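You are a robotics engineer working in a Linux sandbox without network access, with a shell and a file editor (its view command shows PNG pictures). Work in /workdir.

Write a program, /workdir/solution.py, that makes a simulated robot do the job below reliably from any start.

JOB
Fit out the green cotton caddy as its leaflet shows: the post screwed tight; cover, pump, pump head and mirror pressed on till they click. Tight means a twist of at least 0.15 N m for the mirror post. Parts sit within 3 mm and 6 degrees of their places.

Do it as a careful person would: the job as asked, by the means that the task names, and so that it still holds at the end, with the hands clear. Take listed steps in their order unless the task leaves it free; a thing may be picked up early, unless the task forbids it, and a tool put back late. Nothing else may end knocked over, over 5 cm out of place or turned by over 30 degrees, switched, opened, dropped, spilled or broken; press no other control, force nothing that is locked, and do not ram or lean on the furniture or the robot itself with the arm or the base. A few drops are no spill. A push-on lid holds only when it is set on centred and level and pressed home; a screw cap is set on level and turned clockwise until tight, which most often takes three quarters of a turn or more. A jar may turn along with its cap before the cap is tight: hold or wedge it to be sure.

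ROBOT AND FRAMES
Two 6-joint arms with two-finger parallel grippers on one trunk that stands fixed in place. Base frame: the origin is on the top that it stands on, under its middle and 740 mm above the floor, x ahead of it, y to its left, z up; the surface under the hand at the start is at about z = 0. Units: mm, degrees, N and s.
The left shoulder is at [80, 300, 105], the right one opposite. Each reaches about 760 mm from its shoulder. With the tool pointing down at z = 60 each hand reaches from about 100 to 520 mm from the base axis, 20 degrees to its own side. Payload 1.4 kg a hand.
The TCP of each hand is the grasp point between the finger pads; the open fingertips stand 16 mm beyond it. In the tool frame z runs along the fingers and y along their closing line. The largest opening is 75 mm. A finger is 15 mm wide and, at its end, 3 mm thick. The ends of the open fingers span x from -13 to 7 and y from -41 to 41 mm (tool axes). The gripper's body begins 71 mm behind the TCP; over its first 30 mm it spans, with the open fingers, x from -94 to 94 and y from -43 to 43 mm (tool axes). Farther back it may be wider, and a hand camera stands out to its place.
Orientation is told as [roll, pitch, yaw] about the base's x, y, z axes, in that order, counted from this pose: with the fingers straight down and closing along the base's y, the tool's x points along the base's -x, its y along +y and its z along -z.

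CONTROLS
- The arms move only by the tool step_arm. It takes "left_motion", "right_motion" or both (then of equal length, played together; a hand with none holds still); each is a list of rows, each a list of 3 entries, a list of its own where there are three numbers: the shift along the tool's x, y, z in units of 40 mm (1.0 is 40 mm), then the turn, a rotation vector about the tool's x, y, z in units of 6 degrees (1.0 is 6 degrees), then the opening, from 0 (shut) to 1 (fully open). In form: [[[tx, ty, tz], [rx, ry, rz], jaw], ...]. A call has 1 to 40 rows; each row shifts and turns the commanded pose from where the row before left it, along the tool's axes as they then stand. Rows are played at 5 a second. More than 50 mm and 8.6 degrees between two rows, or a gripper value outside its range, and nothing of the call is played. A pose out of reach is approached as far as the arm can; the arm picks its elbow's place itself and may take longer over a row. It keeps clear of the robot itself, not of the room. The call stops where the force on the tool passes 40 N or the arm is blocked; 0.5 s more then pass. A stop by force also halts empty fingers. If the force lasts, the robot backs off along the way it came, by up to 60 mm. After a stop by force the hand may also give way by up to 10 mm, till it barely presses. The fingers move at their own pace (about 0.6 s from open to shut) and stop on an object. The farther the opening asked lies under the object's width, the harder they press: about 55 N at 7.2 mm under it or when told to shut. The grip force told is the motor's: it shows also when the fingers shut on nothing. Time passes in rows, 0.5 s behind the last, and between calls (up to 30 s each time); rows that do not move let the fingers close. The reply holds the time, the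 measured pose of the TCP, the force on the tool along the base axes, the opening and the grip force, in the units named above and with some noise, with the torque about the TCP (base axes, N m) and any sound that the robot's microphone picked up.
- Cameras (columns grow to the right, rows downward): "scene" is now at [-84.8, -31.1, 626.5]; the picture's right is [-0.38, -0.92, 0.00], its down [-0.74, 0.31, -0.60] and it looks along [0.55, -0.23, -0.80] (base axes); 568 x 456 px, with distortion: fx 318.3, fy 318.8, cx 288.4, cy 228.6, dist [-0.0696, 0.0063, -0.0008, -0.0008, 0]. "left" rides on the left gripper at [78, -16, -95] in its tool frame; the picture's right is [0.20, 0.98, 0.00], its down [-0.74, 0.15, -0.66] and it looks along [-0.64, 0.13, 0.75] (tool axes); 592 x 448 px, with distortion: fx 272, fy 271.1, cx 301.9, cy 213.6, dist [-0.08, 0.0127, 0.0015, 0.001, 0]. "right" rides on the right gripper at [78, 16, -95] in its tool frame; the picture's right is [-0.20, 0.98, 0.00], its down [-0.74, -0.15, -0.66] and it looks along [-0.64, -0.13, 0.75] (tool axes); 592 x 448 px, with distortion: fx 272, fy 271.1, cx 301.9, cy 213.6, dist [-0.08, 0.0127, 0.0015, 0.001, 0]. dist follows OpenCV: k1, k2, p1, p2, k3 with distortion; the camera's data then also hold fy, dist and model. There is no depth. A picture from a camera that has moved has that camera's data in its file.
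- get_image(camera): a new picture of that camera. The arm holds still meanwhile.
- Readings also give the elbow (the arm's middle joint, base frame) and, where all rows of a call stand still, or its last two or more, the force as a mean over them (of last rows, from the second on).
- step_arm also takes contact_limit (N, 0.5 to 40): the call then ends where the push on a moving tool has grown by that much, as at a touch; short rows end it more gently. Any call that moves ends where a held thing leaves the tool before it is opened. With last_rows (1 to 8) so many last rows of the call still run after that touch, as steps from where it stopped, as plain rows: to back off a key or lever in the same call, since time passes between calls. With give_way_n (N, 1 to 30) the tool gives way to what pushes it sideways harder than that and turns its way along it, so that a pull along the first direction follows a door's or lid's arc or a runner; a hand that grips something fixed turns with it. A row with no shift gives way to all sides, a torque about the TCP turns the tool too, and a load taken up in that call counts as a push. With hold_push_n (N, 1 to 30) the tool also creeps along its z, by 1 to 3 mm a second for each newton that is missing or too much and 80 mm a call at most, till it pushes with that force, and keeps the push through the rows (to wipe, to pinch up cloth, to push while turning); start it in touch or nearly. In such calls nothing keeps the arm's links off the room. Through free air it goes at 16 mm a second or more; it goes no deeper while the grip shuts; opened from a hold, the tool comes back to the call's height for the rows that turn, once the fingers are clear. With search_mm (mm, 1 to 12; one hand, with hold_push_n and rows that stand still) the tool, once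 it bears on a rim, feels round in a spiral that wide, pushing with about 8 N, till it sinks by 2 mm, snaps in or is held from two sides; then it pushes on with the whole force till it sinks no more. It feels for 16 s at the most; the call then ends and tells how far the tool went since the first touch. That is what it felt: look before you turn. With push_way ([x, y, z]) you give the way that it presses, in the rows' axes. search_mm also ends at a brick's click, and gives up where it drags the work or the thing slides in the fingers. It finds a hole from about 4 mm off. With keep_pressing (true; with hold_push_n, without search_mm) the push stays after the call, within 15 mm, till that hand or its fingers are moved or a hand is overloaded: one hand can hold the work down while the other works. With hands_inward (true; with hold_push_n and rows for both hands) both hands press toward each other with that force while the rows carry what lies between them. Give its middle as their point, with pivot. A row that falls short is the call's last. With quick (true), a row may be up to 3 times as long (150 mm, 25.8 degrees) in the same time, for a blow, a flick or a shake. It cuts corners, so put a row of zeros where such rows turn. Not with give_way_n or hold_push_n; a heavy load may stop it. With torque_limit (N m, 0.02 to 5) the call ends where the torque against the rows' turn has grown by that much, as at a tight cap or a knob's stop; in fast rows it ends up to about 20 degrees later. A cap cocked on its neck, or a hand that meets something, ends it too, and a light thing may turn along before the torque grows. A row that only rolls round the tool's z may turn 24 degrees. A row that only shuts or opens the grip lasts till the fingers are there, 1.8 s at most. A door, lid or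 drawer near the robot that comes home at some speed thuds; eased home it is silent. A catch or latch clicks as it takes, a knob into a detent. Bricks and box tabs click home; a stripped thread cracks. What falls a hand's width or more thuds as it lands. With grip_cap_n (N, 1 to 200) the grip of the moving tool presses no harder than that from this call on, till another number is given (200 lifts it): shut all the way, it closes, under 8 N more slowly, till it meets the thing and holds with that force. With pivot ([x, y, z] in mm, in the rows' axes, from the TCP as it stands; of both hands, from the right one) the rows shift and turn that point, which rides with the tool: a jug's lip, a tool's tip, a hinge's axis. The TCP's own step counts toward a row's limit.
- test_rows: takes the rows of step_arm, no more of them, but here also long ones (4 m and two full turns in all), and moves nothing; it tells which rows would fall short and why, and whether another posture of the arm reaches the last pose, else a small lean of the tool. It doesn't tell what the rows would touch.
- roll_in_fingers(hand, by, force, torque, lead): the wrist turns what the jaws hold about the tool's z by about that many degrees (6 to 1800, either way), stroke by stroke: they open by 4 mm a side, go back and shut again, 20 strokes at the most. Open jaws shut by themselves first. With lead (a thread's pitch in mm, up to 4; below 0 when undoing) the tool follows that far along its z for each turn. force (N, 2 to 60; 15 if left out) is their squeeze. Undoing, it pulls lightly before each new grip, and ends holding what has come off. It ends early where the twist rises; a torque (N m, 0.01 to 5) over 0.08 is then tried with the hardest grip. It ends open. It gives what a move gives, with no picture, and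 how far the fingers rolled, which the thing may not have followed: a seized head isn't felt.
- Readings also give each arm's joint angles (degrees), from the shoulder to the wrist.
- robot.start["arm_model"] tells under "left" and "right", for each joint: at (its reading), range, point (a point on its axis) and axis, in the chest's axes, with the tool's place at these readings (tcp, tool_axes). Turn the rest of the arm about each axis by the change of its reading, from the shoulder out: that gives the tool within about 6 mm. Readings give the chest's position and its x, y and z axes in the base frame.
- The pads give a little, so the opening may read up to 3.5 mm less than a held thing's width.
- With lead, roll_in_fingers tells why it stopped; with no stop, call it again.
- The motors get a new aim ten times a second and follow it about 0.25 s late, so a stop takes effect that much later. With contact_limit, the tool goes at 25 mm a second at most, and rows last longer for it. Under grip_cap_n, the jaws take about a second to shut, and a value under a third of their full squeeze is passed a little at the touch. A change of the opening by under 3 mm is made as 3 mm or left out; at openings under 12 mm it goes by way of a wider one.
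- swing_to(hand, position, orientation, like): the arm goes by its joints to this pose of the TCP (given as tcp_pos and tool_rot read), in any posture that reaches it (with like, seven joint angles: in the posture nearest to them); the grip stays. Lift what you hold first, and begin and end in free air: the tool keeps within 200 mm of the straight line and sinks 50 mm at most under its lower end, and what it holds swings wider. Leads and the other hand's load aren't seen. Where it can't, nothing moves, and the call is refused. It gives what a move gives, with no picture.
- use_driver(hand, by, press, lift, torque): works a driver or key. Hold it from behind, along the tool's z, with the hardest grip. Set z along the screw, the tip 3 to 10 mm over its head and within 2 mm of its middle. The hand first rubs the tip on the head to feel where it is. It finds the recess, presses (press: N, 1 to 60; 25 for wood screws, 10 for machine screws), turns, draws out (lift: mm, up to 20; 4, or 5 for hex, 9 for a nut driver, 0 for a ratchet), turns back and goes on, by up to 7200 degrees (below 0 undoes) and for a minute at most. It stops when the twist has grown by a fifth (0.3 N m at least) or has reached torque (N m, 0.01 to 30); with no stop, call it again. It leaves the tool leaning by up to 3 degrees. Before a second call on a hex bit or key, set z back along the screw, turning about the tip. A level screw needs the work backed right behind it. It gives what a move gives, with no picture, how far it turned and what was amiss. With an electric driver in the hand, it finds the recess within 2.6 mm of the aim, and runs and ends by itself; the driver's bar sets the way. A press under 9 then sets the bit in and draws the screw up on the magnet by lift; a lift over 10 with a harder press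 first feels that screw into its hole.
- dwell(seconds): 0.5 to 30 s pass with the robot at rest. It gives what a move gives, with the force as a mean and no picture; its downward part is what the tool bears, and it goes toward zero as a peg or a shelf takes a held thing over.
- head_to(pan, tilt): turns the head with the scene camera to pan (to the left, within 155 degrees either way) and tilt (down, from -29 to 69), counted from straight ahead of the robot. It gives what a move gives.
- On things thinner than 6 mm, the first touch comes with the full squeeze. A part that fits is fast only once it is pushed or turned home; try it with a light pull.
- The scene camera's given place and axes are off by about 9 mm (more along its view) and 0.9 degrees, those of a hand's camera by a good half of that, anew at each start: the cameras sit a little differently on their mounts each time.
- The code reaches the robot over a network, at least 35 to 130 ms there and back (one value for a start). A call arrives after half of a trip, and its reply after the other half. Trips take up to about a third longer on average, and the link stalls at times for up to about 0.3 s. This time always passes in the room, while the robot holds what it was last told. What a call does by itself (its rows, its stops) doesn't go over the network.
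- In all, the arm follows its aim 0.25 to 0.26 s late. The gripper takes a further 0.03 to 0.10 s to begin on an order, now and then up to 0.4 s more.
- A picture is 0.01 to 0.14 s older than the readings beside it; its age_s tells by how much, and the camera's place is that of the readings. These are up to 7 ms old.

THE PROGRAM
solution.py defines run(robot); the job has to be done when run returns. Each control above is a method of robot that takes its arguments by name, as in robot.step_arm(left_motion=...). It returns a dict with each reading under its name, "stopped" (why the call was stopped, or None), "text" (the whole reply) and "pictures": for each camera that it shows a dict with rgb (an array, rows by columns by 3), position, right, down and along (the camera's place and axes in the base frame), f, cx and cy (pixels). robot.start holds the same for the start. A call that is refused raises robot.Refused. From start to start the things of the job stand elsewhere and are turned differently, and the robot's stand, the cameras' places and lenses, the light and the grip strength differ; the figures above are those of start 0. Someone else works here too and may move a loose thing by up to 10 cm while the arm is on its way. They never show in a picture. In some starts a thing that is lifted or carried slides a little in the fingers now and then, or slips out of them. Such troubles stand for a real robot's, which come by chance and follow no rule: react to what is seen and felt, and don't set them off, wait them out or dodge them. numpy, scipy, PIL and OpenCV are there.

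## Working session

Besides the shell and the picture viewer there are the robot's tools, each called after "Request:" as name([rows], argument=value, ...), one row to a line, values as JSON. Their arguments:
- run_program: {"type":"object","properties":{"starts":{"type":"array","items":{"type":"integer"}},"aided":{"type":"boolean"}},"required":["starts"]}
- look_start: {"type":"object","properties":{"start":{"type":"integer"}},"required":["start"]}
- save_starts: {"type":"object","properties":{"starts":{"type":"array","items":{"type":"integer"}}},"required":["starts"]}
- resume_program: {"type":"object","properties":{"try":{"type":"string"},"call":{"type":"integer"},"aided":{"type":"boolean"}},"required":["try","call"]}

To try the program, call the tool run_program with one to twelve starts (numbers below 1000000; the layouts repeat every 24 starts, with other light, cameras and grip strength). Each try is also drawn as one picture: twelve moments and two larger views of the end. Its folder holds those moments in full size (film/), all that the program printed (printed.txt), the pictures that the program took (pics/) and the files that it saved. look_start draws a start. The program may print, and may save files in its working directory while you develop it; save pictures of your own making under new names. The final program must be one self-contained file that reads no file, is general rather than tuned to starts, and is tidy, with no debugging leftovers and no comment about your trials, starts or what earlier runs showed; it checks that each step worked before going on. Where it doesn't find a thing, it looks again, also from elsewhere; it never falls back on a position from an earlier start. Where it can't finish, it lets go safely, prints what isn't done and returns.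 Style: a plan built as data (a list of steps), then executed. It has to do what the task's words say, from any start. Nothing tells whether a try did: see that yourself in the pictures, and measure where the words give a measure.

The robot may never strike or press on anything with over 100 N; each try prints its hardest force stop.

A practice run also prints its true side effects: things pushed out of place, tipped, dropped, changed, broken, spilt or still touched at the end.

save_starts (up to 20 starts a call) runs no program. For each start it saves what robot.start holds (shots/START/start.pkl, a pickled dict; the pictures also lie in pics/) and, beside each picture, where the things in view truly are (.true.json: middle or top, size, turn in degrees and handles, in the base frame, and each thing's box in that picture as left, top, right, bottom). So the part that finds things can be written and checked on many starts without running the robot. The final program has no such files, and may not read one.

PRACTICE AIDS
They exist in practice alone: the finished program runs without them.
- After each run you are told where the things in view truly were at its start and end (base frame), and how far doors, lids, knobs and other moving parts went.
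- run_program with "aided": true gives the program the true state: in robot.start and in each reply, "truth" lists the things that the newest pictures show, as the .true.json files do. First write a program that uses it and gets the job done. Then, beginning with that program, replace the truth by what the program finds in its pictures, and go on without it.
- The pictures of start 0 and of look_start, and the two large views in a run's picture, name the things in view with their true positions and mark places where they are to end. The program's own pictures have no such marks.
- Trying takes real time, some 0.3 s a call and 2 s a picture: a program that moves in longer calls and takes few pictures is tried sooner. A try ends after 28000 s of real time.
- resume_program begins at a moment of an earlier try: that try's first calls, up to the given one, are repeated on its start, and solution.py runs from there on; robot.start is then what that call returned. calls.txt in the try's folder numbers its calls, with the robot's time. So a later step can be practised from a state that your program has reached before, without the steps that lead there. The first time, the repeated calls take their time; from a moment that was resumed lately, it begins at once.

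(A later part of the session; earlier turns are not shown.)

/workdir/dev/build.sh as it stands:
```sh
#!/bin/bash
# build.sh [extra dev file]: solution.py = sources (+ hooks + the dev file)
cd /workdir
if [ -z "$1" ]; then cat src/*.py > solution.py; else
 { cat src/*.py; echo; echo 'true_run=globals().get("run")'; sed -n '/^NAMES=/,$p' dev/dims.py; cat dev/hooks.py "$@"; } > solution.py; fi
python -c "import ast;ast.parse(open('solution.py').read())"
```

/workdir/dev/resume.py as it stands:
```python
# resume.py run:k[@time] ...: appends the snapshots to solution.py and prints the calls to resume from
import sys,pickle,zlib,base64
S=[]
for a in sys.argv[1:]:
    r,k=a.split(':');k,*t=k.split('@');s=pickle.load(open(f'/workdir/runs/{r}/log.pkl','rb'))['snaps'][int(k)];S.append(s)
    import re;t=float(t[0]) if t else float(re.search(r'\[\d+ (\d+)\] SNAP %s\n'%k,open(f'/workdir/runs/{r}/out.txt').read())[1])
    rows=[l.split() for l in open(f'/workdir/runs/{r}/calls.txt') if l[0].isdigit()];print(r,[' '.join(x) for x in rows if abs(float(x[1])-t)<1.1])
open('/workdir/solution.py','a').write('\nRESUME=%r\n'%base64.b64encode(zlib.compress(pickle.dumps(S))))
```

```bash
cd /workdir; echo "SEED=0;LAST=15;DROP=(8,12,13,14)" > /tmp/p.py; dev/build.sh dev/x8.py /tmp/p.py; python dev/resume.py 033_start55:8 033_start59:8; ls runs | tail -20
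```

```text
033_start55 ['421 735.9 s step_arm', '422 735.9 s get_image']
033_start59 ['422 743.1 s step_arm', '423 743.3 s get_image']
031_start41
031_start5
031_start51
031_start52
031_start53
032_start34
033_start54
033_start55
033_start56
033_start57
033_start58
033_start59
033_start60
033_start61
033_start62
033_start63
033_start64
033_start65
034_start55
035_start59
```

Request:
resume_program(try="033_start55", call=421, aided=true)

```text
start 55: the program ran to its end; ended at 2684 s after 715 calls; force stops 0; side effects: none; picture: runs/036_start55/film.png
truly, at the start (base frame, mm): caddy base middle [280.0, -47.0, 16.0], turned -93.0 degrees; ring dish middle [385.0, -96.0, 7.0], turned -119.0 degrees; pad tube middle [201.0, 173.0, 39.0], turned -59.0 degrees; bud pot middle [440.0, -2.0, 20.0], turned -96.0 degrees; toner bottle middle [478.0, 171.0, 35.0], turned -71.0 degrees; cotton pad stack middle [295.0, 228.0, 15.0], turned -71.0 degrees; cotton pad stack middle [379.0, 225.0, 15.0], turned -64.0 degrees; cotton bud bundle middle [488.0, 81.0, 36.0], turned -101.0 degrees; tube lid middle [387.0, 109.0, 14.0], turned -124.0 degrees; face brush middle [378.0, -303.0, 78.0], turned -108.0 degrees; cream spatula middle [425.0, -319.0, 68.0], turned -18.0 degrees; mirror post middle [174.0, -223.0, 49.0], turned -109.0 degrees; toner pump middle [330.0, -288.0, 39.0], turned -108.0 degrees; bud cover middle [472.0, -105.0, 27.0], turned -87.0 degrees; pump head middle [381.0, -191.0, 11.0], turned -115.0 degrees; swivel mirror middle [480.0, -336.0, 84.0], turned -108.0 degrees
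truly, at the end (base frame, mm): caddy base middle [280.0, -47.0, 16.0], turned -93.0 degrees; ring dish middle [286.0, -147.0, 26.0], turned -103.0 degrees; pad tube middle [285.0, 50.0, 44.0], turned -64.0 degrees; bud pot middle [281.0, -20.0, 25.0], turned -83.0 degrees; toner bottle middle [278.0, -81.0, 40.0], turned 175.0 degrees; cotton pad stack middle [284.0, 51.0, 24.0], turned -101.0 degrees; cotton pad stack middle [284.0, 50.0, 54.0], turned -97.0 degrees; cotton bud bundle middle [282.0, -20.0, 45.0], turned -128.0 degrees; tube lid middle [284.0, 50.0, 90.0], turned -142.0 degrees; face brush middle [245.0, -166.0, 26.0], turned 177.0 degrees; cream spatula middle [452.0, -282.0, 2.0], turned 86.0 degrees; mirror post middle [287.0, -147.0, 71.0], turned 6.0 degrees; toner pump middle [327.0, -168.0, 35.0], turned -77.0 degrees; bud cover middle [281.0, -20.0, 62.0], turned -47.0 degrees; pump head middle [375.0, -194.0, 11.0], turned -117.0 degrees; swivel mirror middle [449.0, -285.0, 33.0], turned -154.0 degrees
Trying again: dev drop.
Trying again: the pump is not where it was.
Trying again: the pump is not where it was.
Trying again: no hand can bring the pump to its place.
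Trying again: no hand can bring the pump to its place.
Trying again: the pump is not where it was.
Trying again: the pump is not where it was.
Trying again: the pump is not where it was.
Trying again: the pump is not where it was.
Trying again: the pump is not where it was.
Trying again: dev drop.
Trying again: no hand can bring the spatula to its place.
Trying again: no hand can bring the spatula to its place.
Trying again: no hand can bring the spatula to its place.
Trying again: no hand can bring the spatula to its place.
Trying again: dev drop.
Trying again: the brush is not to be seen.
Trying again: the brush is not to be seen.
Trying again: the brush is not to be seen.
Trying again: the brush is not to be seen.
Trying again: dev drop.
Trying again: the mirror is not where it was.
Trying again: the mirror is not to be seen.
Trying again: the mirror is not to be seen.
Trying again: the mirror is not to be seen.
```

```bash
cd /workdir; grep "DROPPED\|TRUE\|RESULT\|TROUBLE\|Error" runs/036_start55/out.txt | cut -c1-220 | head -70
```

```text
[436 772] DROPPED pump 12 20 [ 338.3 -181.3   87.2]
[436 772] TROUBLE dev drop
[446 824]   TRUE pump [([327.0, -168.0, 35.0], 0)] seen (array([ 383.7, -181.9]), 85)
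[450 840] TROUBLE the pump is not where it was
[465 906]   TRUE pump [([327.0, -168.0, 35.0], 0)] seen (array([ 383.6, -181.2]), 85)
[473 933] TROUBLE the pump is not where it was
[493 1019]   TRUE pump [([327.0, -168.0, 35.0], 0)] seen (array([ 359.7, -218.4]), 85)
[493 1019] TROUBLE no hand can bring the pump to its place
[513 1120]   TRUE pump [([327.0, -168.0, 35.0], 0)] seen (array([ 361.3, -218.4]), 85)
[513 1120] TROUBLE no hand can bring the pump to its place
[533 1221]   TRUE pump [([327.0, -168.0, 35.0], 0)] seen (array([ 356.5, -221.8]), 85)
[533 1221] TROUBLE no hand can bring the pump to its place
[533 1221] RESULT FAILED pump no hand can bring the pump to its place
[580 1300] RESULT ok cover
[599 1324] TROUBLE the pump is not where it was
[611 1344]   TRUE head [([381.0, -193.0, 11.0], 0)] seen (array([ 393.7, -204.5]), 0)
[627 1373] TROUBLE the pump is not where it was
[643 1405]   TRUE head [([380.0, -193.0, 11.0], 0)] seen (array([ 392.6, -204.2]), 0)
[663 1446] TROUBLE the pump is not where it was
[677 1474]   TRUE head [([377.0, -194.0, 11.0], 0)] seen (array([ 391.5, -204.8]), 0)
[697 1515] TROUBLE the pump is not where it was
[711 1543]   TRUE head [([377.0, -194.0, 11.0], 0)] seen (array([ 389.1, -205.6]), 0)
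[731 1585] TROUBLE the pump is not where it was
[745 1613]   TRUE head [([376.0, -193.0, 11.0], 0)] seen (array([ 388.4, -205.1]), 0)
[765 1655] TROUBLE the pump is not where it was
[765 1655] RESULT FAILED head the pump is not where it was
[809 1727] RESULT ok lid
[830 1761] DROPPED spatula 8 30 [ 420.9 -286.1  128.4]
[830 1761] TROUBLE dev drop
[834 1766]   TRUE spatula [([452.0, -284.0, 2.0], 90)] seen (array([ 467.3, -296.5]), 90)
[834 1766] TROUBLE no hand can bring the spatula to its place
[837 1780]   TRUE spatula [([452.0, -284.0, 2.0], 90)] seen (array([ 466.4, -296. ]), 90)
[837 1780] TROUBLE no hand can bring the spatula to its place
[840 1797]   TRUE spatula [([452.0, -284.0, 2.0], 90)] seen (array([ 470.1, -296.6]), 90)
[840 1797] TROUBLE no hand can bring the spatula to its place
[847 1832]   TRUE spatula [([452.0, -284.0, 2.0], 90)] seen (array([ 470.1, -296.2]), 90)
[847 1832] TROUBLE no hand can bring the spatula to its place
[864 1908]   TRUE spatula [([452.0, -284.0, 2.0], 90)] seen (array([ 441.6, -286.6]), 90)
[864 1908] TROUBLE no hand can bring the spatula to its place
[864 1908] RESULT FAILED spatula no hand can bring the spatula to its place
[890 1960] DROPPED brush 15 22 [ 277.9 -200.1   63.3]
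[890 1960] TROUBLE dev drop
[912 2039]   TRUE brush [([245.0, -166.0, 26.0], 86)] seen False
[912 2039] TROUBLE the brush is not to be seen
[934 2122]   TRUE brush [([245.0, -166.0, 26.0], 86)] seen False
[934 2122] TROUBLE the brush is not to be seen
[956 2193]   TRUE brush [([245.0, -166.0, 26.0], 86)] seen False
[956 2193] TROUBLE the brush is not to be seen
[978 2269]   TRUE brush [([245.0, -166.0, 26.0], 86)] seen False
[978 2269] TROUBLE the brush is not to be seen
[1000 2348]   TRUE brush [([245.0, -166.0, 26.0], 86)] seen False
[1000 2348] TROUBLE the brush is not to be seen
[1000 2348] RESULT FAILED brush the brush is not to be seen
[1022 2385] DROPPED mirror 1 24 [ 492.5 -340.6   64.9]
[1022 2385] TROUBLE dev drop
[1032 2403]   TRUE mirror [([449.0, -285.0, 33.0], 116)] seen (array([ 489.9, -341.4]), 0)
[1035 2414] TROUBLE the mirror is not where it was
[1060 2487]   TRUE mirror [([449.0, -285.0, 33.0], 116)] seen False
[1060 2487] TROUBLE the mirror is not to be seen
[1082 2553]   TRUE mirror [([449.0, -285.0, 33.0], 116)] seen False
[1082 2553] TROUBLE the mirror is not to be seen
[1104 2618]   TRUE mirror [([449.0, -285.0, 33.0], 116)] seen False
[1104 2618] TROUBLE the mirror is not to be seen
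[1126 2684]   TRUE mirror [([449.0, -285.0, 33.0], 116)] seen False
[1126 2684] TROUBLE the mirror is not to be seen
[1126 2684] RESULT FAILED mirror the mirror is not to be seen
```

View /workdir/runs/036_start55/film.png

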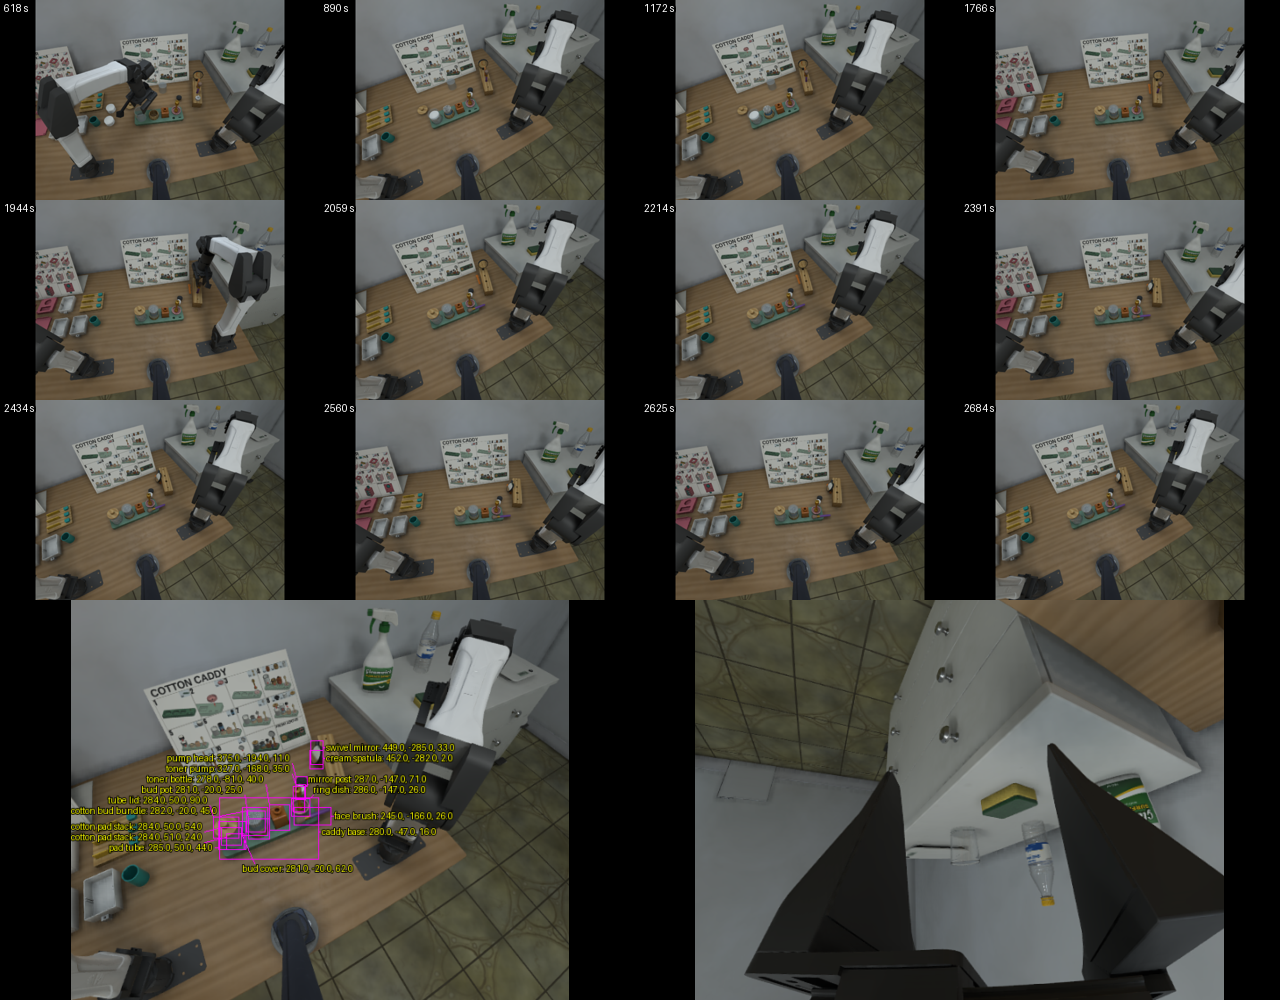

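```bash
cd /workdir; cat dev/slips.py; grep -l "left the tool\|not in the hand" runs/0*/out.txt | wc -l; for r in runs/02[0-9]_* runs/03[13]_*; do grep -H "left the tool\|SLID" $r/out.txt | cut -c1-170; done | head -60
```

```text
import sys,pickle,glob,numpy as np
np.set_printoptions(precision=1,suppress=True,linewidth=200)
for r in sorted(glob.glob('/workdir/runs/'+sys.argv[1]+'*')):
    t=open(r+'/out.txt').read()
    if 'left the tool' not in t:continue
    L=pickle.load(open(r+'/log.pkl','rb'));C=[c for c in L['calls'] if c['name']=='step_arm']
    for i,c in enumerate(C):
        if 'left the tool' in c['rd']['text']:
            print(r.split('/')[-1]);s='left' if 'left_motion' in c['k'] else 'right'
            for d in C[i-3:i+1]:
                q=d['rd'];rows=d['k'].get(s+'_motion',[]);print('  ',d['n'],q['t'],len(rows),q[s+'_tcp_pos'],q[s+'_tool_rot'],q[s+'_width'],q[s+'_grip_force'],[round(40*np.linalg.norm(x[0])) for x in rows][:8],[round(6*np.linalg.norm(x[1])) for x in rows][:8])
            print('  ',[l for l in c['rd']['text'].split('\n') if 'heard' in l or 'sound' in l])
8
runs/020_start13/out.txt:[266 529]   SLID
runs/020_start2/out.txt:[469 814]   SLID
runs/021_start14/out.txt:[249 539]   SLID
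runs/021_start14/out.txt:[279 579]   SLID
runs/024_start24/out.txt:[311 598]   SLID
runs/024_start25/out.txt:[331 642]   SLID
runs/024_start31/out.txt:[266 532]   SLID
runs/024_start33/out.txt:[252 523]    SAYS step_arm stopped in row 6 (right hand): the held thing left the tool; the commanded pose is now the measured one stopped in row
runs/024_start33/out.txt:[345 665]   SLID
runs/025_start34/out.txt:[306 593]    SAYS step_arm stopped in row 5 (left hand): the held thing left the tool; the commanded pose is now the measured one stopped in row 
runs/025_start36/out.txt:[134 263]   SLID
runs/025_start38/out.txt:[278 572]    SAYS step_arm stopped in row 6 (left hand): the held thing left the tool; the commanded pose is now the measured one stopped in row 
runs/025_start40/out.txt:[280 599]   SLID
runs/025_start41/out.txt:[281 567]   SLID
runs/025_start48/out.txt:[277 566]    SAYS step_arm stopped in row 2 (left hand): the held thing left the tool; the commanded pose is now the measured one stopped in row 
runs/025_start50/out.txt:[370 669]   SLID
runs/028_start36/out.txt:[429 1023]   SLID
runs/029_start14/out.txt:[243 498]   SLID
runs/029_start14/out.txt:[276 547]   SLID
runs/029_start24/out.txt:[222 456]    SAYS step_arm stopped in row 12 (right hand): the held thing left the tool; the commanded pose is now the measured one stopped in ro
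runs/029_start33/out.txt:[399 705]   SLID
runs/029_start34/out.txt:[463 779]   SLID
runs/029_start38/out.txt:[280 564]   SLID
runs/029_start5/out.txt:[216 456]    SAYS step_arm stopped in row 12 (right hand): the held thing left the tool; the commanded pose is now the measured one stopped in row
runs/031_start24/out.txt:[476 803]   SLID
runs/031_start5/out.txt:[249 529]    SAYS step_arm stopped in row 12 (right hand): the held thing left the tool; the commanded pose is now the measured one stopped in row
runs/031_start5/out.txt:[544 975]   SLID
runs/031_start51/out.txt:[374 833]   SLID
runs/031_start51/out.txt:[382 843]   SLID
runs/031_start51/out.txt:[556 1152]   SLID
runs/031_start52/out.txt:[243 506]   SLID
runs/031_start52/out.txt:[466 847]   SLID
runs/033_start54/out.txt:[313 639]   SLID
runs/033_start59/out.txt:[109 239]   SLID
runs/033_start61/out.txt:[161 302]   SLID
runs/033_start61/out.txt:[323 644]   SLID
runs/033_start65/out.txt:[275 584]   SLID
```

```bash
cd /workdir; cat dev/build.sh; cat dev/x3.py; cat dev/tab.py; dev/build.sh dev/x3.py; python -c "import ast;ast.parse(open('solution.py').read())"
```

```text
#!/bin/bash
# build.sh [extra dev file]: solution.py = sources (+ hooks + the dev file)
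cd /workdir
if [ -z "$1" ]; then cat src/*.py > solution.py; else
 { cat src/*.py; echo; echo 'true_run=globals().get("run")'; sed -n '/^NAMES=/,$p' dev/dims.py; cat dev/hooks.py "$@"; } > solution.py; fi
python -c "import ast;ast.parse(open('solution.py').read())"
_do=Job.do
def _logged_do(job,step):
    STATE['quiet']=[a for a,v in NAMES.items() if v==kind(step.part)][0];k=PLAN.index(step)
    if k not in LOG.get('snaps',{}):snapshot(job,k)
    _do(job,step)
    tp=true_poses(STATE['last'] or []);C=dict(tp).get('caddy')
    if C is not None: log('  true',[(twist(inv(C)@T)[:3],t['tilt']) for (n,T),t in zip(tp,[t for t in STATE['last'] if t['name'] in NAMES]) if n==kind(step.part)])
Job.do=_logged_do
def main(robot):
    job,first=restore(robot)
    if job is None:return true_run(robot)
    for step in PLAN[first:globals().get('LAST',15)]:job.persist(job.do,step)
    job.stand_back()
# tab.py RUN : per step, attempts at each rim, end heights and troubles
import sys,glob,re,collections
T=collections.OrderedDict();runs=sorted(glob.glob(f'/workdir/runs/{sys.argv[1]}_*'),key=lambda s:int(s.split('start')[1]))
for r in runs:
    cur=None;last={}
    for l in open(r+'/out.txt'):
        m=re.search(r'STEP (.*) (left|right) tilt (\d+)',l)
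        if m:
            cur=T.setdefault(m[1],{});again=r in cur;cur[r]=cur.get(r,'')+('|' if again else '')+m[2][0]+m[3];last={}
        elif cur is not None:
            m=re.search(r'  at (\d+) (\d+) \[(.*?)\]',l)
            if m:
                if m[1] in last:cur[r]=cur[r][:cur[r].rindex(' ')]
                last[m[1]]=1;cur[r]+=' %s@%.0f'%(m[2],float(m[3].split()[2]))
            m=re.search(r'  low \[(.*?)\]',l)
            if m:cur[r]+=' z%.0f'%float(m[1].split()[2])
            if 'TROUBLE' in l:cur[r]+='!'
print(' '*8+''.join('%-18s'%r.split('_')[1] for r in runs))
for n,d in T.items():print('%-8s'%n+''.join('%-17s '%d.get(r,'') for r in runs))
```

Request:
run_program(starts=[66,67,72,73,74,75,76,77,78,79,80,81], aided=true)

```text
start 66: the program ran to its end; ended at 1088 s after 697 calls; force stops 0; side effects: none; picture: runs/037_start66/film.png
truly, at the start (base frame, mm): caddy base middle [260.0, -42.0, 16.0], turned -92.0 degrees; ring dish middle [360.0, -75.0, 7.0], turned -76.0 degrees; pad tube middle [284.0, 148.0, 39.0], turned -92.0 degrees; bud pot middle [424.0, 7.0, 20.0], turned -92.0 degrees; toner bottle middle [454.0, 141.0, 35.0], turned -82.0 degrees; cotton pad stack middle [192.0, 171.0, 15.0], turned -103.0 degrees; cotton pad stack middle [362.0, 194.0, 15.0], turned -72.0 degrees; cotton bud bundle middle [453.0, 72.0, 36.0], turned -92.0 degrees; tube lid middle [371.0, 102.0, 14.0], turned -90.0 degrees; face brush middle [334.0, -305.0, 78.0], turned -79.0 degrees; cream spatula middle [378.0, -296.0, 68.0], turned 11.0 degrees; mirror post middle [221.0, -230.0, 49.0], turned -96.0 degrees; toner pump middle [284.0, -315.0, 39.0], turned -79.0 degrees; bud cover middle [452.0, -89.0, 27.0],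 turned -79.0 degrees; pump head middle [462.0, -206.0, 11.0], turned -69.0 degrees; swivel mirror middle [439.0, -285.0, 84.0], turned -79.0 degrees
truly, at the end (base frame, mm): caddy base middle [261.0, -43.0, 16.0], turned -92.0 degrees; ring dish middle [269.0, -143.0, 26.0], turned -76.0 degrees; pad tube middle [265.0, 54.0, 44.0], turned -109.0 degrees; bud pot middle [262.0, -15.0, 25.0], turned -93.0 degrees; toner bottle middle [259.0, -77.0, 40.0], turned 178.0 degrees; cotton pad stack middle [265.0, 53.0, 54.0], turned -140.0 degrees; cotton pad stack middle [266.0, 53.0, 24.0], turned -102.0 degrees; cotton bud bundle middle [263.0, -14.0, 45.0], turned -118.0 degrees; tube lid middle [265.0, 54.0, 90.0], turned -108.0 degrees; face brush middle [229.0, -121.0, 57.0], turned -34.0 degrees; cream spatula middle [228.0, -156.0, 47.0], turned 88.0 degrees; mirror post middle [269.0, -142.0, 71.0], turned -16.0 degrees; toner pump middle [259.0, -77.0, 58.0], turned -45.0 degrees; bud cover middle [262.0, -15.0, 62.0], turned -39.0 degrees; pump head middle [259.0, -77.0, 94.0], turned -36.0 degrees; swivel mirror middle [269.0, -142.0, 151.0], turned -92.0 degrees

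start 67: the program ran to its end; ended at 1070 s after 1065 calls; force stops 0; side effects: none; picture: runs/037_start67/film.png
truly, at the start (base frame, mm): caddy base middle [249.0, -47.0, 16.0], turned -84.0 degrees; ring dish middle [355.0, -147.0, 7.0], turned -84.0 degrees; pad tube middle [177.0, 162.0, 39.0], turned -106.0 degrees; bud pot middle [391.0, 54.0, 20.0], turned -83.0 degrees; toner bottle middle [475.0, 211.0, 35.0], turned -92.0 degrees; cotton pad stack middle [278.0, 226.0, 15.0], turned -101.0 degrees; cotton pad stack middle [407.0, 232.0, 15.0], turned -88.0 degrees; cotton bud bundle middle [464.0, 41.0, 36.0], turned -82.0 degrees; tube lid middle [337.0, 143.0, 14.0], turned -96.0 degrees; face brush middle [337.0, -345.0, 78.0], turned -70.0 degrees; cream spatula middle [382.0, -325.0, 68.0], turned 20.0 degrees; mirror post middle [295.0, -247.0, 49.0], turned -87.0 degrees; toner pump middle [290.0, -362.0, 39.0], turned -70.0 degrees; bud cover middle [434.0, -138.0, 27.0], turned -102.0 degrees; pump head middle [382.0, -236.0, 11.0], turned -82.0 degrees; swivel mirror middle [438.0, -308.0, 84.0], turned -70.0 degrees
truly, at the end (base frame, mm): caddy base middle [249.0, -48.0, 16.0], turned -84.0 degrees; ring dish middle [272.0, -145.0, 26.0], turned -75.0 degrees; pad tube middle [239.0, 48.0, 44.0], turned -110.0 degrees; bud pot middle [246.0, -20.0, 25.0], turned -121.0 degrees; toner bottle middle [252.0, -81.0, 40.0], turned -174.0 degrees; cotton pad stack middle [238.0, 49.0, 24.0], turned -134.0 degrees; cotton pad stack middle [239.0, 50.0, 54.0], turned -131.0 degrees; cotton bud bundle middle [245.0, -20.0, 45.0], turned -108.0 degrees; tube lid middle [238.0, 49.0, 90.0], turned -121.0 degrees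; face brush middle [229.0, -129.0, 57.0], turned -2.0 degrees; cream spatula middle [233.0, -164.0, 47.0], turned 96.0 degrees; mirror post middle [272.0, -145.0, 71.0], turned 0.0 degrees; toner pump middle [252.0, -81.0, 58.0], turned -36.0 degrees; bud cover middle [246.0, -20.0, 62.0], turned -55.0 degrees; pump head middle [252.0, -81.0, 94.0], turned -75.0 degrees; swivel mirror middle [272.0, -145.0, 151.0], turned -84.0 degrees

start 72: the program ran to its end; ended at 1122 s after 823 calls; force stops 0; side effects: none; picture: runs/037_start72/film.png
truly, at the start (base frame, mm): caddy base middle [257.0, -157.0, 16.0], turned -101.0 degrees; ring dish middle [370.0, -285.0, 7.0], turned -92.0 degrees; pad tube middle [263.0, 45.0, 39.0], turned -94.0 degrees; bud pot middle [414.0, -132.0, 20.0], turned -55.0 degrees; toner bottle middle [484.0, 115.0, 35.0], turned -83.0 degrees; cotton pad stack middle [222.0, 144.0, 15.0], turned -63.0 degrees; cotton pad stack middle [377.0, 137.0, 15.0], turned -98.0 degrees; cotton bud bundle middle [477.0, -35.0, 36.0], turned -128.0 degrees; tube lid middle [388.0, 21.0, 14.0], turned -83.0 degrees; face brush middle [313.0, -406.0, 78.0], turned -105.0 degrees; cream spatula middle [361.0, -419.0, 68.0], turned -15.0 degrees; mirror post middle [373.0, -213.0, 49.0], turned -81.0 degrees; toner pump middle [264.0, -392.0, 39.0], turned -105.0 degrees; bud cover middle [465.0, -240.0, 27.0], turned -98.0 degrees; pump head middle [479.0, -308.0, 11.0], turned -89.0 degrees; swivel mirror middle [416.0, -434.0, 84.0], turned -105.0 degrees
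truly, at the end (base frame, mm): caddy base middle [257.0, -158.0, 16.0], turned -101.0 degrees; ring dish middle [250.0, -257.0, 25.0], turned -38.0 degrees; pad tube middle [276.0, -63.0, 44.0], turned -101.0 degrees; bud pot middle [263.0, -130.0, 25.0], turned -40.0 degrees; toner bottle middle [251.0, -190.0, 40.0], turned 169.0 degrees; cotton pad stack middle [275.0, -62.0, 54.0], turned -78.0 degrees; cotton pad stack middle [276.0, -63.0, 24.0], turned -124.0 degrees; cotton bud bundle middle [264.0, -129.0, 45.0], turned -120.0 degrees; tube lid middle [276.0, -63.0, 90.0], turned -102.0 degrees; face brush middle [214.0, -229.0, 57.0], turned -41.0 degrees; cream spatula middle [207.0, -263.0, 47.0], turned 79.0 degrees; mirror post middle [250.0, -257.0, 71.0], turned -28.0 degrees; toner pump middle [251.0, -190.0, 58.0], turned -68.0 degrees; bud cover middle [263.0, -130.0, 62.0], turned -52.0 degrees; pump head middle [251.0, -190.0, 94.0], turned -57.0 degrees; swivel mirror middle [250.0, -257.0, 151.0], turned -101.0 degrees
Trying again: the lid has been moved.

start 73: the program ran to its end; ended at 1167 s after 895 calls; force stops 0; side effects: none; picture: runs/037_start73/film.png
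truly, at the start (base frame, mm): caddy base middle [268.0, -146.0, 16.0], turned -95.0 degrees; ring dish middle [368.0, -337.0, 7.0], turned -83.0 degrees; pad tube middle [293.0, 38.0, 39.0], turned -87.0 degrees; bud pot middle [387.0, -163.0, 20.0], turned -79.0 degrees; toner bottle middle [443.0, 108.0, 35.0], turned -112.0 degrees; cotton pad stack middle [206.0, 106.0, 15.0], turned -102.0 degrees; cotton pad stack middle [362.0, 133.0, 15.0], turned -96.0 degrees; cotton bud bundle middle [467.0, -122.0, 36.0], turned -94.0 degrees; tube lid middle [370.0, 48.0, 14.0], turned -88.0 degrees; cream spatula middle [293.0, -422.0, 68.0], turned -6.0 degrees; mirror post middle [275.0, -341.0, 49.0], turned -83.0 degrees; bud cover middle [398.0, -249.0, 27.0], turned -63.0 degrees; pump head middle [474.0, -347.0, 11.0], turned -97.0 degrees; swivel mirror middle [350.0, -429.0, 84.0], turned -96.0 degrees; drawer divider middle [411.0, 276.0, 17.0], turned -90.0 degrees; drawer divider middle [455.0, 276.0, 17.0], turned -90.0 degrees
truly, at the end (base frame, mm): caddy base middle [268.0, -146.0, 16.0], turned -95.0 degrees; ring dish middle [273.0, -245.0, 26.0], turned -106.0 degrees; pad tube middle [275.0, -49.0, 44.0], turned -94.0 degrees; bud pot middle [271.0, -118.0, 25.0], turned -59.0 degrees; toner bottle middle [266.0, -180.0, 40.0], turned 175.0 degrees; cotton pad stack middle [275.0, -49.0, 24.0], turned -123.0 degrees; cotton pad stack middle [274.0, -48.0, 54.0], turned -120.0 degrees; cotton bud bundle middle [272.0, -119.0, 45.0], turned -59.0 degrees; tube lid middle [275.0, -49.0, 90.0], turned -108.0 degrees; face brush middle [234.0, -223.0, 57.0], turned -19.0 degrees; cream spatula middle [231.0, -257.0, 47.0], turned 84.0 degrees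; mirror post middle [273.0, -245.0, 71.0], turned -12.0 degrees; toner pump middle [266.0, -180.0, 58.0], turned -66.0 degrees; bud cover middle [271.0, -118.0, 62.0], turned -44.0 degrees; pump head middle [266.0, -180.0, 94.0], turned -58.0 degrees; swivel mirror middle [273.0, -245.0, 151.0], turned -94.0 degrees
Trying again: the hand does not get down to the tube.

start 74: the program ran to its end; ended at 1117 s after 697 calls; force stops 0; side effects: none; picture: runs/037_start74/film.png
truly, at the start (base frame, mm): caddy base middle [281.0, -55.0, 16.0], turned -87.0 degrees; ring dish middle [383.0, -45.0, 7.0], turned -94.0 degrees; pad tube middle [156.0, 36.0, 39.0], turned -68.0 degrees; bud pot middle [296.0, 129.0, 20.0], turned -93.0 degrees; toner bottle middle [532.0, 135.0, 35.0], turned -88.0 degrees; cotton pad stack middle [191.0, 202.0, 15.0], turned -88.0 degrees; cotton pad stack middle [455.0, 211.0, 15.0], turned -106.0 degrees; cotton bud bundle middle [454.0, 141.0, 36.0], turned -96.0 degrees; tube lid middle [392.0, 62.0, 14.0], turned -100.0 degrees; face brush middle [284.0, -344.0, 78.0], turned -99.0 degrees; cream spatula middle [334.0, -352.0, 68.0], turned -9.0 degrees; mirror post middle [182.0, -185.0, 49.0], turned -111.0 degrees; toner pump middle [235.0, -336.0, 39.0], turned -99.0 degrees; bud cover middle [457.0, -151.0, 27.0], turned -102.0 degrees; pump head middle [376.0, -148.0, 11.0], turned -72.0 degrees; swivel mirror middle [390.0, -361.0, 84.0], turned -99.0 degrees
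truly, at the end (base frame, mm): caddy base middle [281.0, -55.0, 16.0], turned -87.0 degrees; ring dish middle [298.0, -154.0, 26.0], turned -102.0 degrees; pad tube middle [276.0, 42.0, 44.0], turned -49.0 degrees; bud pot middle [279.0, -27.0, 25.0], turned -112.0 degrees; toner bottle middle [282.0, -89.0, 40.0], turned -177.0 degrees; cotton pad stack middle [276.0, 43.0, 54.0], turned -144.0 degrees; cotton pad stack middle [275.0, 42.0, 24.0], turned -140.0 degrees; cotton bud bundle middle [279.0, -28.0, 45.0], turned -129.0 degrees; tube lid middle [277.0, 42.0, 90.0], turned -114.0 degrees; face brush middle [257.0, -136.0, 57.0], turned -36.0 degrees; cream spatula middle [258.0, -170.0, 47.0], turned 92.0 degrees; mirror post middle [299.0, -154.0, 71.0], turned -63.0 degrees; toner pump middle [282.0, -89.0, 58.0], turned -92.0 degrees; bud cover middle [279.0, -27.0, 62.0], turned -58.0 degrees; pump head middle [282.0, -89.0, 94.0], turned -85.0 degrees; swivel mirror middle [299.0, -153.0, 151.0], turned -87.0 degrees
Trying again: the pads 1 is not where it was.

start 75: the program ran to its end; ended at 1107 s after 1147 calls; force stops 0; side effects: none; picture: runs/037_start75/film.png
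truly, at the start (base frame, mm): caddy base middle [237.0, -49.0, 16.0], turned -83.0 degrees; ring dish middle [376.0, -159.0, 7.0], turned -88.0 degrees; pad tube middle [300.0, 147.0, 39.0], turned -96.0 degrees; bud pot middle [461.0, 9.0, 20.0], turned -109.0 degrees; toner bottle middle [514.0, 163.0, 35.0], turned -128.0 degrees; cotton pad stack middle [188.0, 221.0, 15.0], turned -119.0 degrees; cotton pad stack middle [358.0, 230.0, 15.0], turned -95.0 degrees; cotton bud bundle middle [470.0, 92.0, 36.0], turned -90.0 degrees; tube lid middle [391.0, 96.0, 14.0], turned -79.0 degrees; face brush middle [291.0, -337.0, 78.0], turned -83.0 degrees; cream spatula middle [341.0, -331.0, 68.0], turned 7.0 degrees; mirror post middle [317.0, -247.0, 49.0], turned -70.0 degrees; toner pump middle [241.0, -343.0, 39.0], turned -83.0 degrees; bud cover middle [469.0, -152.0, 27.0], turned -94.0 degrees; pump head middle [458.0, -268.0, 11.0], turned -93.0 degrees; swivel mirror middle [397.0, -324.0, 84.0], turned -83.0 degrees
truly, at the end (base frame, mm): caddy base middle [237.0, -49.0, 16.0], turned -83.0 degrees; ring dish middle [262.0, -146.0, 26.0], turned -75.0 degrees; pad tube middle [224.0, 46.0, 44.0], turned -122.0 degrees; bud pot middle [233.0, -22.0, 25.0], turned -119.0 degrees; toner bottle middle [241.0, -83.0, 40.0], turned -174.0 degrees; cotton pad stack middle [225.0, 47.0, 54.0], turned 172.0 degrees; cotton pad stack middle [223.0, 47.0, 24.0], turned -145.0 degrees; cotton bud bundle middle [232.0, -21.0, 45.0], turned -123.0 degrees; tube lid middle [224.0, 46.0, 90.0], turned -105.0 degrees; face brush middle [219.0, -132.0, 57.0], turned -13.0 degrees; cream spatula middle [224.0, -166.0, 47.0], turned 97.0 degrees; mirror post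 middle [263.0, -146.0, 71.0], turned 14.0 degrees; toner pump middle [241.0, -83.0, 58.0], turned -53.0 degrees; bud cover middle [233.0, -22.0, 62.0], turned -42.0 degrees; pump head middle [241.0, -83.0, 94.0], turned -18.0 degrees; swivel mirror middle [263.0, -146.0, 151.0], turned -83.0 degrees

start 76: the program ran to its end; ended at 1067 s after 717 calls; force stops 0; side effects: none; picture: runs/037_start76/film.png
truly, at the start (base frame, mm): caddy base middle [250.0, -53.0, 16.0], turned -96.0 degrees; ring dish middle [356.0, -188.0, 7.0], turned -74.0 degrees; pad tube middle [287.0, 139.0, 39.0], turned -96.0 degrees; bud pot middle [435.0, 3.0, 20.0], turned -111.0 degrees; toner bottle middle [454.0, 149.0, 35.0], turned -111.0 degrees; cotton pad stack middle [253.0, 223.0, 15.0], turned -86.0 degrees; cotton pad stack middle [373.0, 214.0, 15.0], turned -79.0 degrees; cotton bud bundle middle [474.0, 82.0, 36.0], turned -96.0 degrees; tube lid middle [370.0, 123.0, 14.0], turned -97.0 degrees; face brush middle [327.0, -323.0, 78.0], turned -108.0 degrees; cream spatula middle [375.0, -338.0, 68.0], turned -18.0 degrees; mirror post middle [285.0, -223.0, 49.0], turned -77.0 degrees; toner pump middle [279.0, -308.0, 39.0], turned -108.0 degrees; bud cover middle [440.0, -148.0, 27.0], turned -73.0 degrees; pump head middle [473.0, -238.0, 11.0], turned -86.0 degrees; swivel mirror middle [429.0, -355.0, 84.0], turned -108.0 degrees
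truly, at the end (base frame, mm): caddy base middle [250.0, -53.0, 16.0], turned -96.0 degrees; ring dish middle [251.0, -152.0, 26.0], turned -43.0 degrees; pad tube middle [260.0, 44.0, 44.0], turned -113.0 degrees; bud pot middle [252.0, -25.0, 25.0], turned -133.0 degrees; toner bottle middle [245.0, -87.0, 40.0], turned 174.0 degrees; cotton pad stack middle [259.0, 44.0, 54.0], turned -117.0 degrees; cotton pad stack middle [259.0, 44.0, 24.0], turned -116.0 degrees; cotton bud bundle middle [251.0, -25.0, 45.0], turned -128.0 degrees; tube lid middle [259.0, 44.0, 90.0], turned -119.0 degrees; face brush middle [213.0, -128.0, 57.0], turned -56.0 degrees; cream spatula middle [209.0, -163.0, 47.0], turned 83.0 degrees; mirror post middle [252.0, -152.0, 71.0], turned 3.0 degrees; toner pump middle [245.0, -87.0, 58.0], turned -43.0 degrees; bud cover middle [252.0, -25.0, 62.0], turned -40.0 degrees; pump head middle [245.0, -87.0, 94.0], turned -33.0 degrees; swivel mirror middle [252.0, -152.0, 151.0], turned -96.0 degrees

start 77: the program ran to its end; ended at 1145 s after 710 calls; force stops 0; side effects: none; picture: runs/037_start77/film.png
truly, at the start (base frame, mm): caddy base middle [264.0, -140.0, 16.0], turned -91.0 degrees; ring dish middle [361.0, -227.0, 7.0], turned -92.0 degrees; pad tube middle [299.0, 47.0, 39.0], turned -95.0 degrees; bud pot middle [439.0, -174.0, 20.0], turned -86.0 degrees; toner bottle middle [438.0, 103.0, 35.0], turned -96.0 degrees; cotton pad stack middle [260.0, 128.0, 15.0], turned -116.0 degrees; cotton pad stack middle [469.0, -14.0, 15.0], turned -88.0 degrees; cotton bud bundle middle [465.0, -91.0, 36.0], turned -93.0 degrees; tube lid middle [389.0, 1.0, 14.0], turned -78.0 degrees;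 face brush middle [313.0, -447.0, 78.0], turned -87.0 degrees; cream spatula middle [363.0, -445.0, 68.0], turned 3.0 degrees; mirror post middle [296.0, -355.0, 49.0], turned -122.0 degrees; bud cover middle [374.0, -301.0, 27.0], turned -96.0 degrees; pump head middle [452.0, -359.0, 11.0], turned -88.0 degrees; swivel mirror middle [420.0, -442.0, 84.0], turned -87.0 degrees; drawer divider middle [411.0, 276.0, 17.0], turned -90.0 degrees
truly, at the end (base frame, mm): caddy base middle [264.0, -140.0, 16.0], turned -91.0 degrees; ring dish middle [276.0, -240.0, 26.0], turned -120.0 degrees; pad tube middle [266.0, -43.0, 44.0], turned -109.0 degrees; bud pot middle [264.0, -112.0, 25.0], turned -47.0 degrees; toner bottle middle [263.0, -174.0, 40.0], turned -91.0 degrees; cotton pad stack middle [266.0, -43.0, 54.0], turned -137.0 degrees; cotton pad stack middle [265.0, -44.0, 24.0], turned -87.0 degrees; cotton bud bundle middle [263.0, -113.0, 45.0], turned -64.0 degrees; tube lid middle [266.0, -43.0, 90.0], turned -96.0 degrees; face brush middle [235.0, -219.0, 57.0], turned -17.0 degrees; cream spatula middle [235.0, -254.0, 47.0], turned 89.0 degrees; mirror post middle [276.0, -239.0, 71.0], turned -34.0 degrees; toner pump middle [263.0, -174.0, 58.0], turned -49.0 degrees; bud cover middle [264.0, -112.0, 62.0], turned -54.0 degrees; pump head middle [263.0, -174.0, 94.0], turned -63.0 degrees; swivel mirror middle [276.0, -239.0, 151.0], turned -91.0 degrees

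start 78: the program ran to its end; ended at 1080 s after 913 calls; force stops 0; side effects: none; picture: runs/037_start78/film.png
truly, at the start (base frame, mm): caddy base middle [248.0, -52.0, 16.0], turned -96.0 degrees; ring dish middle [420.0, -61.0, 7.0], turned -115.0 degrees; pad tube middle [251.0, 140.0, 39.0], turned -86.0 degrees; bud pot middle [366.0, 41.0, 20.0], turned -76.0 degrees; toner bottle middle [501.0, 185.0, 35.0], turned -67.0 degrees; cotton pad stack middle [150.0, 216.0, 15.0], turned -102.0 degrees; cotton pad stack middle [402.0, 221.0, 15.0], turned -106.0 degrees; cotton bud bundle middle [454.0, 101.0, 36.0], turned -68.0 degrees; tube lid middle [329.0, 142.0, 14.0], turned -84.0 degrees; face brush middle [320.0, -340.0, 78.0], turned -95.0 degrees; cream spatula middle [370.0, -345.0, 68.0], turned -5.0 degrees; mirror post middle [184.0, -247.0, 49.0], turned -103.0 degrees; toner pump middle [270.0, -336.0, 39.0], turned -95.0 degrees; bud cover middle [380.0, -230.0, 27.0], turned -81.0 degrees; pump head middle [424.0, -160.0, 11.0], turned -87.0 degrees; swivel mirror middle [426.0, -350.0, 84.0], turned -95.0 degrees
truly, at the end (base frame, mm): caddy base middle [248.0, -52.0, 16.0], turned -96.0 degrees; ring dish middle [250.0, -152.0, 25.0], turned -109.0 degrees; pad tube middle [257.0, 44.0, 44.0], turned -100.0 degrees; bud pot middle [250.0, -24.0, 25.0], turned -96.0 degrees; toner bottle middle [244.0, -87.0, 40.0], turned 173.0 degrees; cotton pad stack middle [258.0, 44.0, 24.0], turned -168.0 degrees; cotton pad stack middle [257.0, 43.0, 54.0], turned -145.0 degrees; cotton bud bundle middle [251.0, -24.0, 45.0], turned -102.0 degrees; tube lid middle [256.0, 44.0, 90.0], turned -106.0 degrees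; face brush middle [212.0, -129.0, 57.0], turned -37.0 degrees; cream spatula middle [209.0, -163.0, 47.0], turned 84.0 degrees; mirror post middle [251.0, -152.0, 71.0], turned -80.0 degrees; toner pump middle [244.0, -87.0, 58.0], turned -37.0 degrees; bud cover middle [250.0, -24.0, 62.0], turned -38.0 degrees; pump head middle [244.0, -87.0, 94.0], turned -58.0 degrees; swivel mirror middle [251.0, -152.0, 151.0], turned -95.0 degrees

start 79: the program ran to its end; ended at 1132 s after 695 calls; force stops 0; side effects: none; picture: runs/037_start79/film.png
truly, at the start (base frame, mm): caddy base middle [280.0, -47.0, 16.0], turned -93.0 degrees; ring dish middle [385.0, -96.0, 7.0], turned -119.0 degrees; pad tube middle [201.0, 173.0, 39.0], turned -59.0 degrees; bud pot middle [440.0, -2.0, 20.0], turned -96.0 degrees; toner bottle middle [478.0, 171.0, 35.0], turned -71.0 degrees; cotton pad stack middle [295.0, 228.0, 15.0], turned -71.0 degrees; cotton pad stack middle [379.0, 225.0, 15.0], turned -64.0 degrees; cotton bud bundle middle [488.0, 81.0, 36.0], turned -101.0 degrees; tube lid middle [387.0, 109.0, 14.0], turned -124.0 degrees; face brush middle [378.0, -303.0, 78.0], turned -108.0 degrees; cream spatula middle [425.0, -319.0, 68.0], turned -18.0 degrees; mirror post middle [174.0, -223.0, 49.0], turned -109.0 degrees; toner pump middle [330.0, -288.0, 39.0], turned -108.0 degrees; bud cover middle [472.0, -105.0, 27.0], turned -87.0 degrees; pump head middle [381.0, -191.0, 11.0], turned -115.0 degrees; swivel mirror middle [480.0, -336.0, 84.0], turned -108.0 degrees
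truly, at the end (base frame, mm): caddy base middle [280.0, -48.0, 16.0], turned -93.0 degrees; ring dish middle [286.0, -147.0, 26.0], turned -117.0 degrees; pad tube middle [285.0, 49.0, 44.0], turned -64.0 degrees; bud pot middle [281.0, -20.0, 25.0], turned -82.0 degrees; toner bottle middle [278.0, -81.0, 40.0], turned 177.0 degrees; cotton pad stack middle [284.0, 50.0, 54.0], turned -102.0 degrees; cotton pad stack middle [285.0, 49.0, 24.0], turned -99.0 degrees; cotton bud bundle middle [280.0, -20.0, 45.0], turned -131.0 degrees; tube lid middle [284.0, 49.0, 90.0], turned -152.0 degrees; face brush middle [247.0, -125.0, 57.0], turned -61.0 degrees; cream spatula middle [245.0, -159.0, 47.0], turned 87.0 degrees; mirror post middle [287.0, -148.0, 71.0], turned -91.0 degrees; toner pump middle [278.0, -81.0, 58.0], turned -48.0 degrees; bud cover middle [281.0, -20.0, 62.0], turned -60.0 degrees; pump head middle [278.0, -81.0, 94.0], turned -88.0 degrees; swivel mirror middle [287.0, -148.0, 151.0], turned -93.0 degrees
Trying again: the hand does not get down to the pot.
Trying again: the lid is not where it was.

start 80: the program ran to its end; ended at 1093 s after 910 calls; force stops 0; side effects: none; picture: runs/037_start80/film.png
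truly, at the start (base frame, mm): caddy base middle [237.0, -57.0, 16.0], turned -112.0 degrees; ring dish middle [392.0, -71.0, 7.0], turned -95.0 degrees; pad tube middle [186.0, 138.0, 39.0], turned -67.0 degrees; bud pot middle [379.0, 54.0, 20.0], turned -87.0 degrees; toner bottle middle [479.0, 223.0, 35.0], turned -113.0 degrees; cotton pad stack middle [235.0, 220.0, 15.0], turned -92.0 degrees; cotton pad stack middle [409.0, 145.0, 15.0], turned -104.0 degrees; cotton bud bundle middle [466.0, 77.0, 36.0], turned -93.0 degrees; tube lid middle [288.0, 136.0, 14.0], turned -88.0 degrees; face brush middle [371.0, -329.0, 78.0], turned -70.0 degrees; cream spatula middle [418.0, -312.0, 68.0], turned 20.0 degrees; mirror post middle [250.0, -256.0, 49.0], turned -88.0 degrees; toner pump middle [324.0, -346.0, 39.0], turned -70.0 degrees; bud cover middle [469.0, -61.0, 27.0], turned -94.0 degrees; pump head middle [420.0, -138.0, 11.0], turned -122.0 degrees; swivel mirror middle [471.0, -293.0, 84.0], turned -70.0 degrees
truly, at the end (base frame, mm): caddy base middle [237.0, -57.0, 16.0], turned -112.0 degrees; ring dish middle [211.0, -154.0, 26.0], turned -70.0 degrees; pad tube middle [273.0, 32.0, 44.0], turned -68.0 degrees; bud pot middle [248.0, -31.0, 25.0], turned -96.0 degrees; toner bottle middle [224.0, -89.0, 40.0], turned -112.0 degrees; cotton pad stack middle [273.0, 33.0, 24.0], turned -119.0 degrees; cotton pad stack middle [273.0, 34.0, 54.0], turned -113.0 degrees; cotton bud bundle middle [248.0, -32.0, 45.0], turned -126.0 degrees; tube lid middle [272.0, 32.0, 90.0], turned -105.0 degrees; face brush middle [181.0, -120.0, 57.0], turned -24.0 degrees; cream spatula middle [168.0, -152.0, 47.0], turned 67.0 degrees; mirror post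 middle [211.0, -154.0, 71.0], turned 2.0 degrees; toner pump middle [224.0, -89.0, 58.0], turned -40.0 degrees; bud cover middle [248.0, -31.0, 62.0], turned -70.0 degrees; pump head middle [224.0, -89.0, 94.0], turned -94.0 degrees; swivel mirror middle [211.0, -154.0, 151.0], turned -112.0 degrees

start 81: the program ran to its end; ended at 1140 s after 752 calls; force stops 0; side effects: none; picture: runs/037_start81/film.png
truly, at the start (base frame, mm): caddy base middle [289.0, -153.0, 16.0], turned -88.0 degrees; ring dish middle [323.0, -340.0, 7.0], turned -97.0 degrees; pad tube middle [286.0, 49.0, 39.0], turned -88.0 degrees; bud pot middle [451.0, -154.0, 20.0], turned -85.0 degrees; toner bottle middle [452.0, 73.0, 35.0], turned -102.0 degrees; cotton pad stack middle [214.0, 132.0, 15.0], turned -61.0 degrees; cotton pad stack middle [343.0, 137.0, 15.0], turned -99.0 degrees; cotton bud bundle middle [472.0, -50.0, 36.0], turned -85.0 degrees; tube lid middle [373.0, 40.0, 14.0], turned -85.0 degrees; cream spatula middle [300.0, -434.0, 68.0], turned 6.0 degrees; mirror post middle [226.0, -340.0, 49.0], turned -65.0 degrees; bud cover middle [457.0, -229.0, 27.0], turned -93.0 degrees; pump head middle [408.0, -320.0, 11.0], turned -57.0 degrees; swivel mirror middle [356.0, -428.0, 84.0], turned -84.0 degrees; drawer divider middle [411.0, 276.0, 17.0], turned -90.0 degrees; drawer divider middle [455.0, 276.0, 17.0], turned -90.0 degrees
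truly, at the end (base frame, mm): caddy base middle [289.0, -153.0, 16.0], turned -88.0 degrees; ring dish middle [304.0, -252.0, 26.0], turned -122.0 degrees; pad tube middle [286.0, -57.0, 44.0], turned -98.0 degrees; bud pot middle [288.0, -125.0, 25.0], turned -99.0 degrees; toner bottle middle [289.0, -187.0, 40.0], turned -178.0 degrees; cotton pad stack middle [286.0, -56.0, 54.0], turned -85.0 degrees; cotton pad stack middle [285.0, -56.0, 24.0], turned -108.0 degrees; cotton bud bundle middle [287.0, -125.0, 45.0], turned -65.0 degrees; tube lid middle [286.0, -57.0, 90.0], turned -103.0 degrees; face brush middle [262.0, -233.0, 57.0], turned 0.0 degrees; cream spatula middle [263.0, -268.0, 47.0], turned 91.0 degrees; mirror post middle [304.0, -252.0, 71.0], turned 20.0 degrees; toner pump middle [289.0, -187.0, 58.0], turned 78.0 degrees; bud cover middle [288.0, -125.0, 62.0], turned -36.0 degrees; pump head middle [289.0, -187.0, 94.0], turned -43.0 degrees; swivel mirror middle [304.0, -252.0, 151.0], turned -89.0 degrees
Trying again: the pads 1 is not where it was.
```

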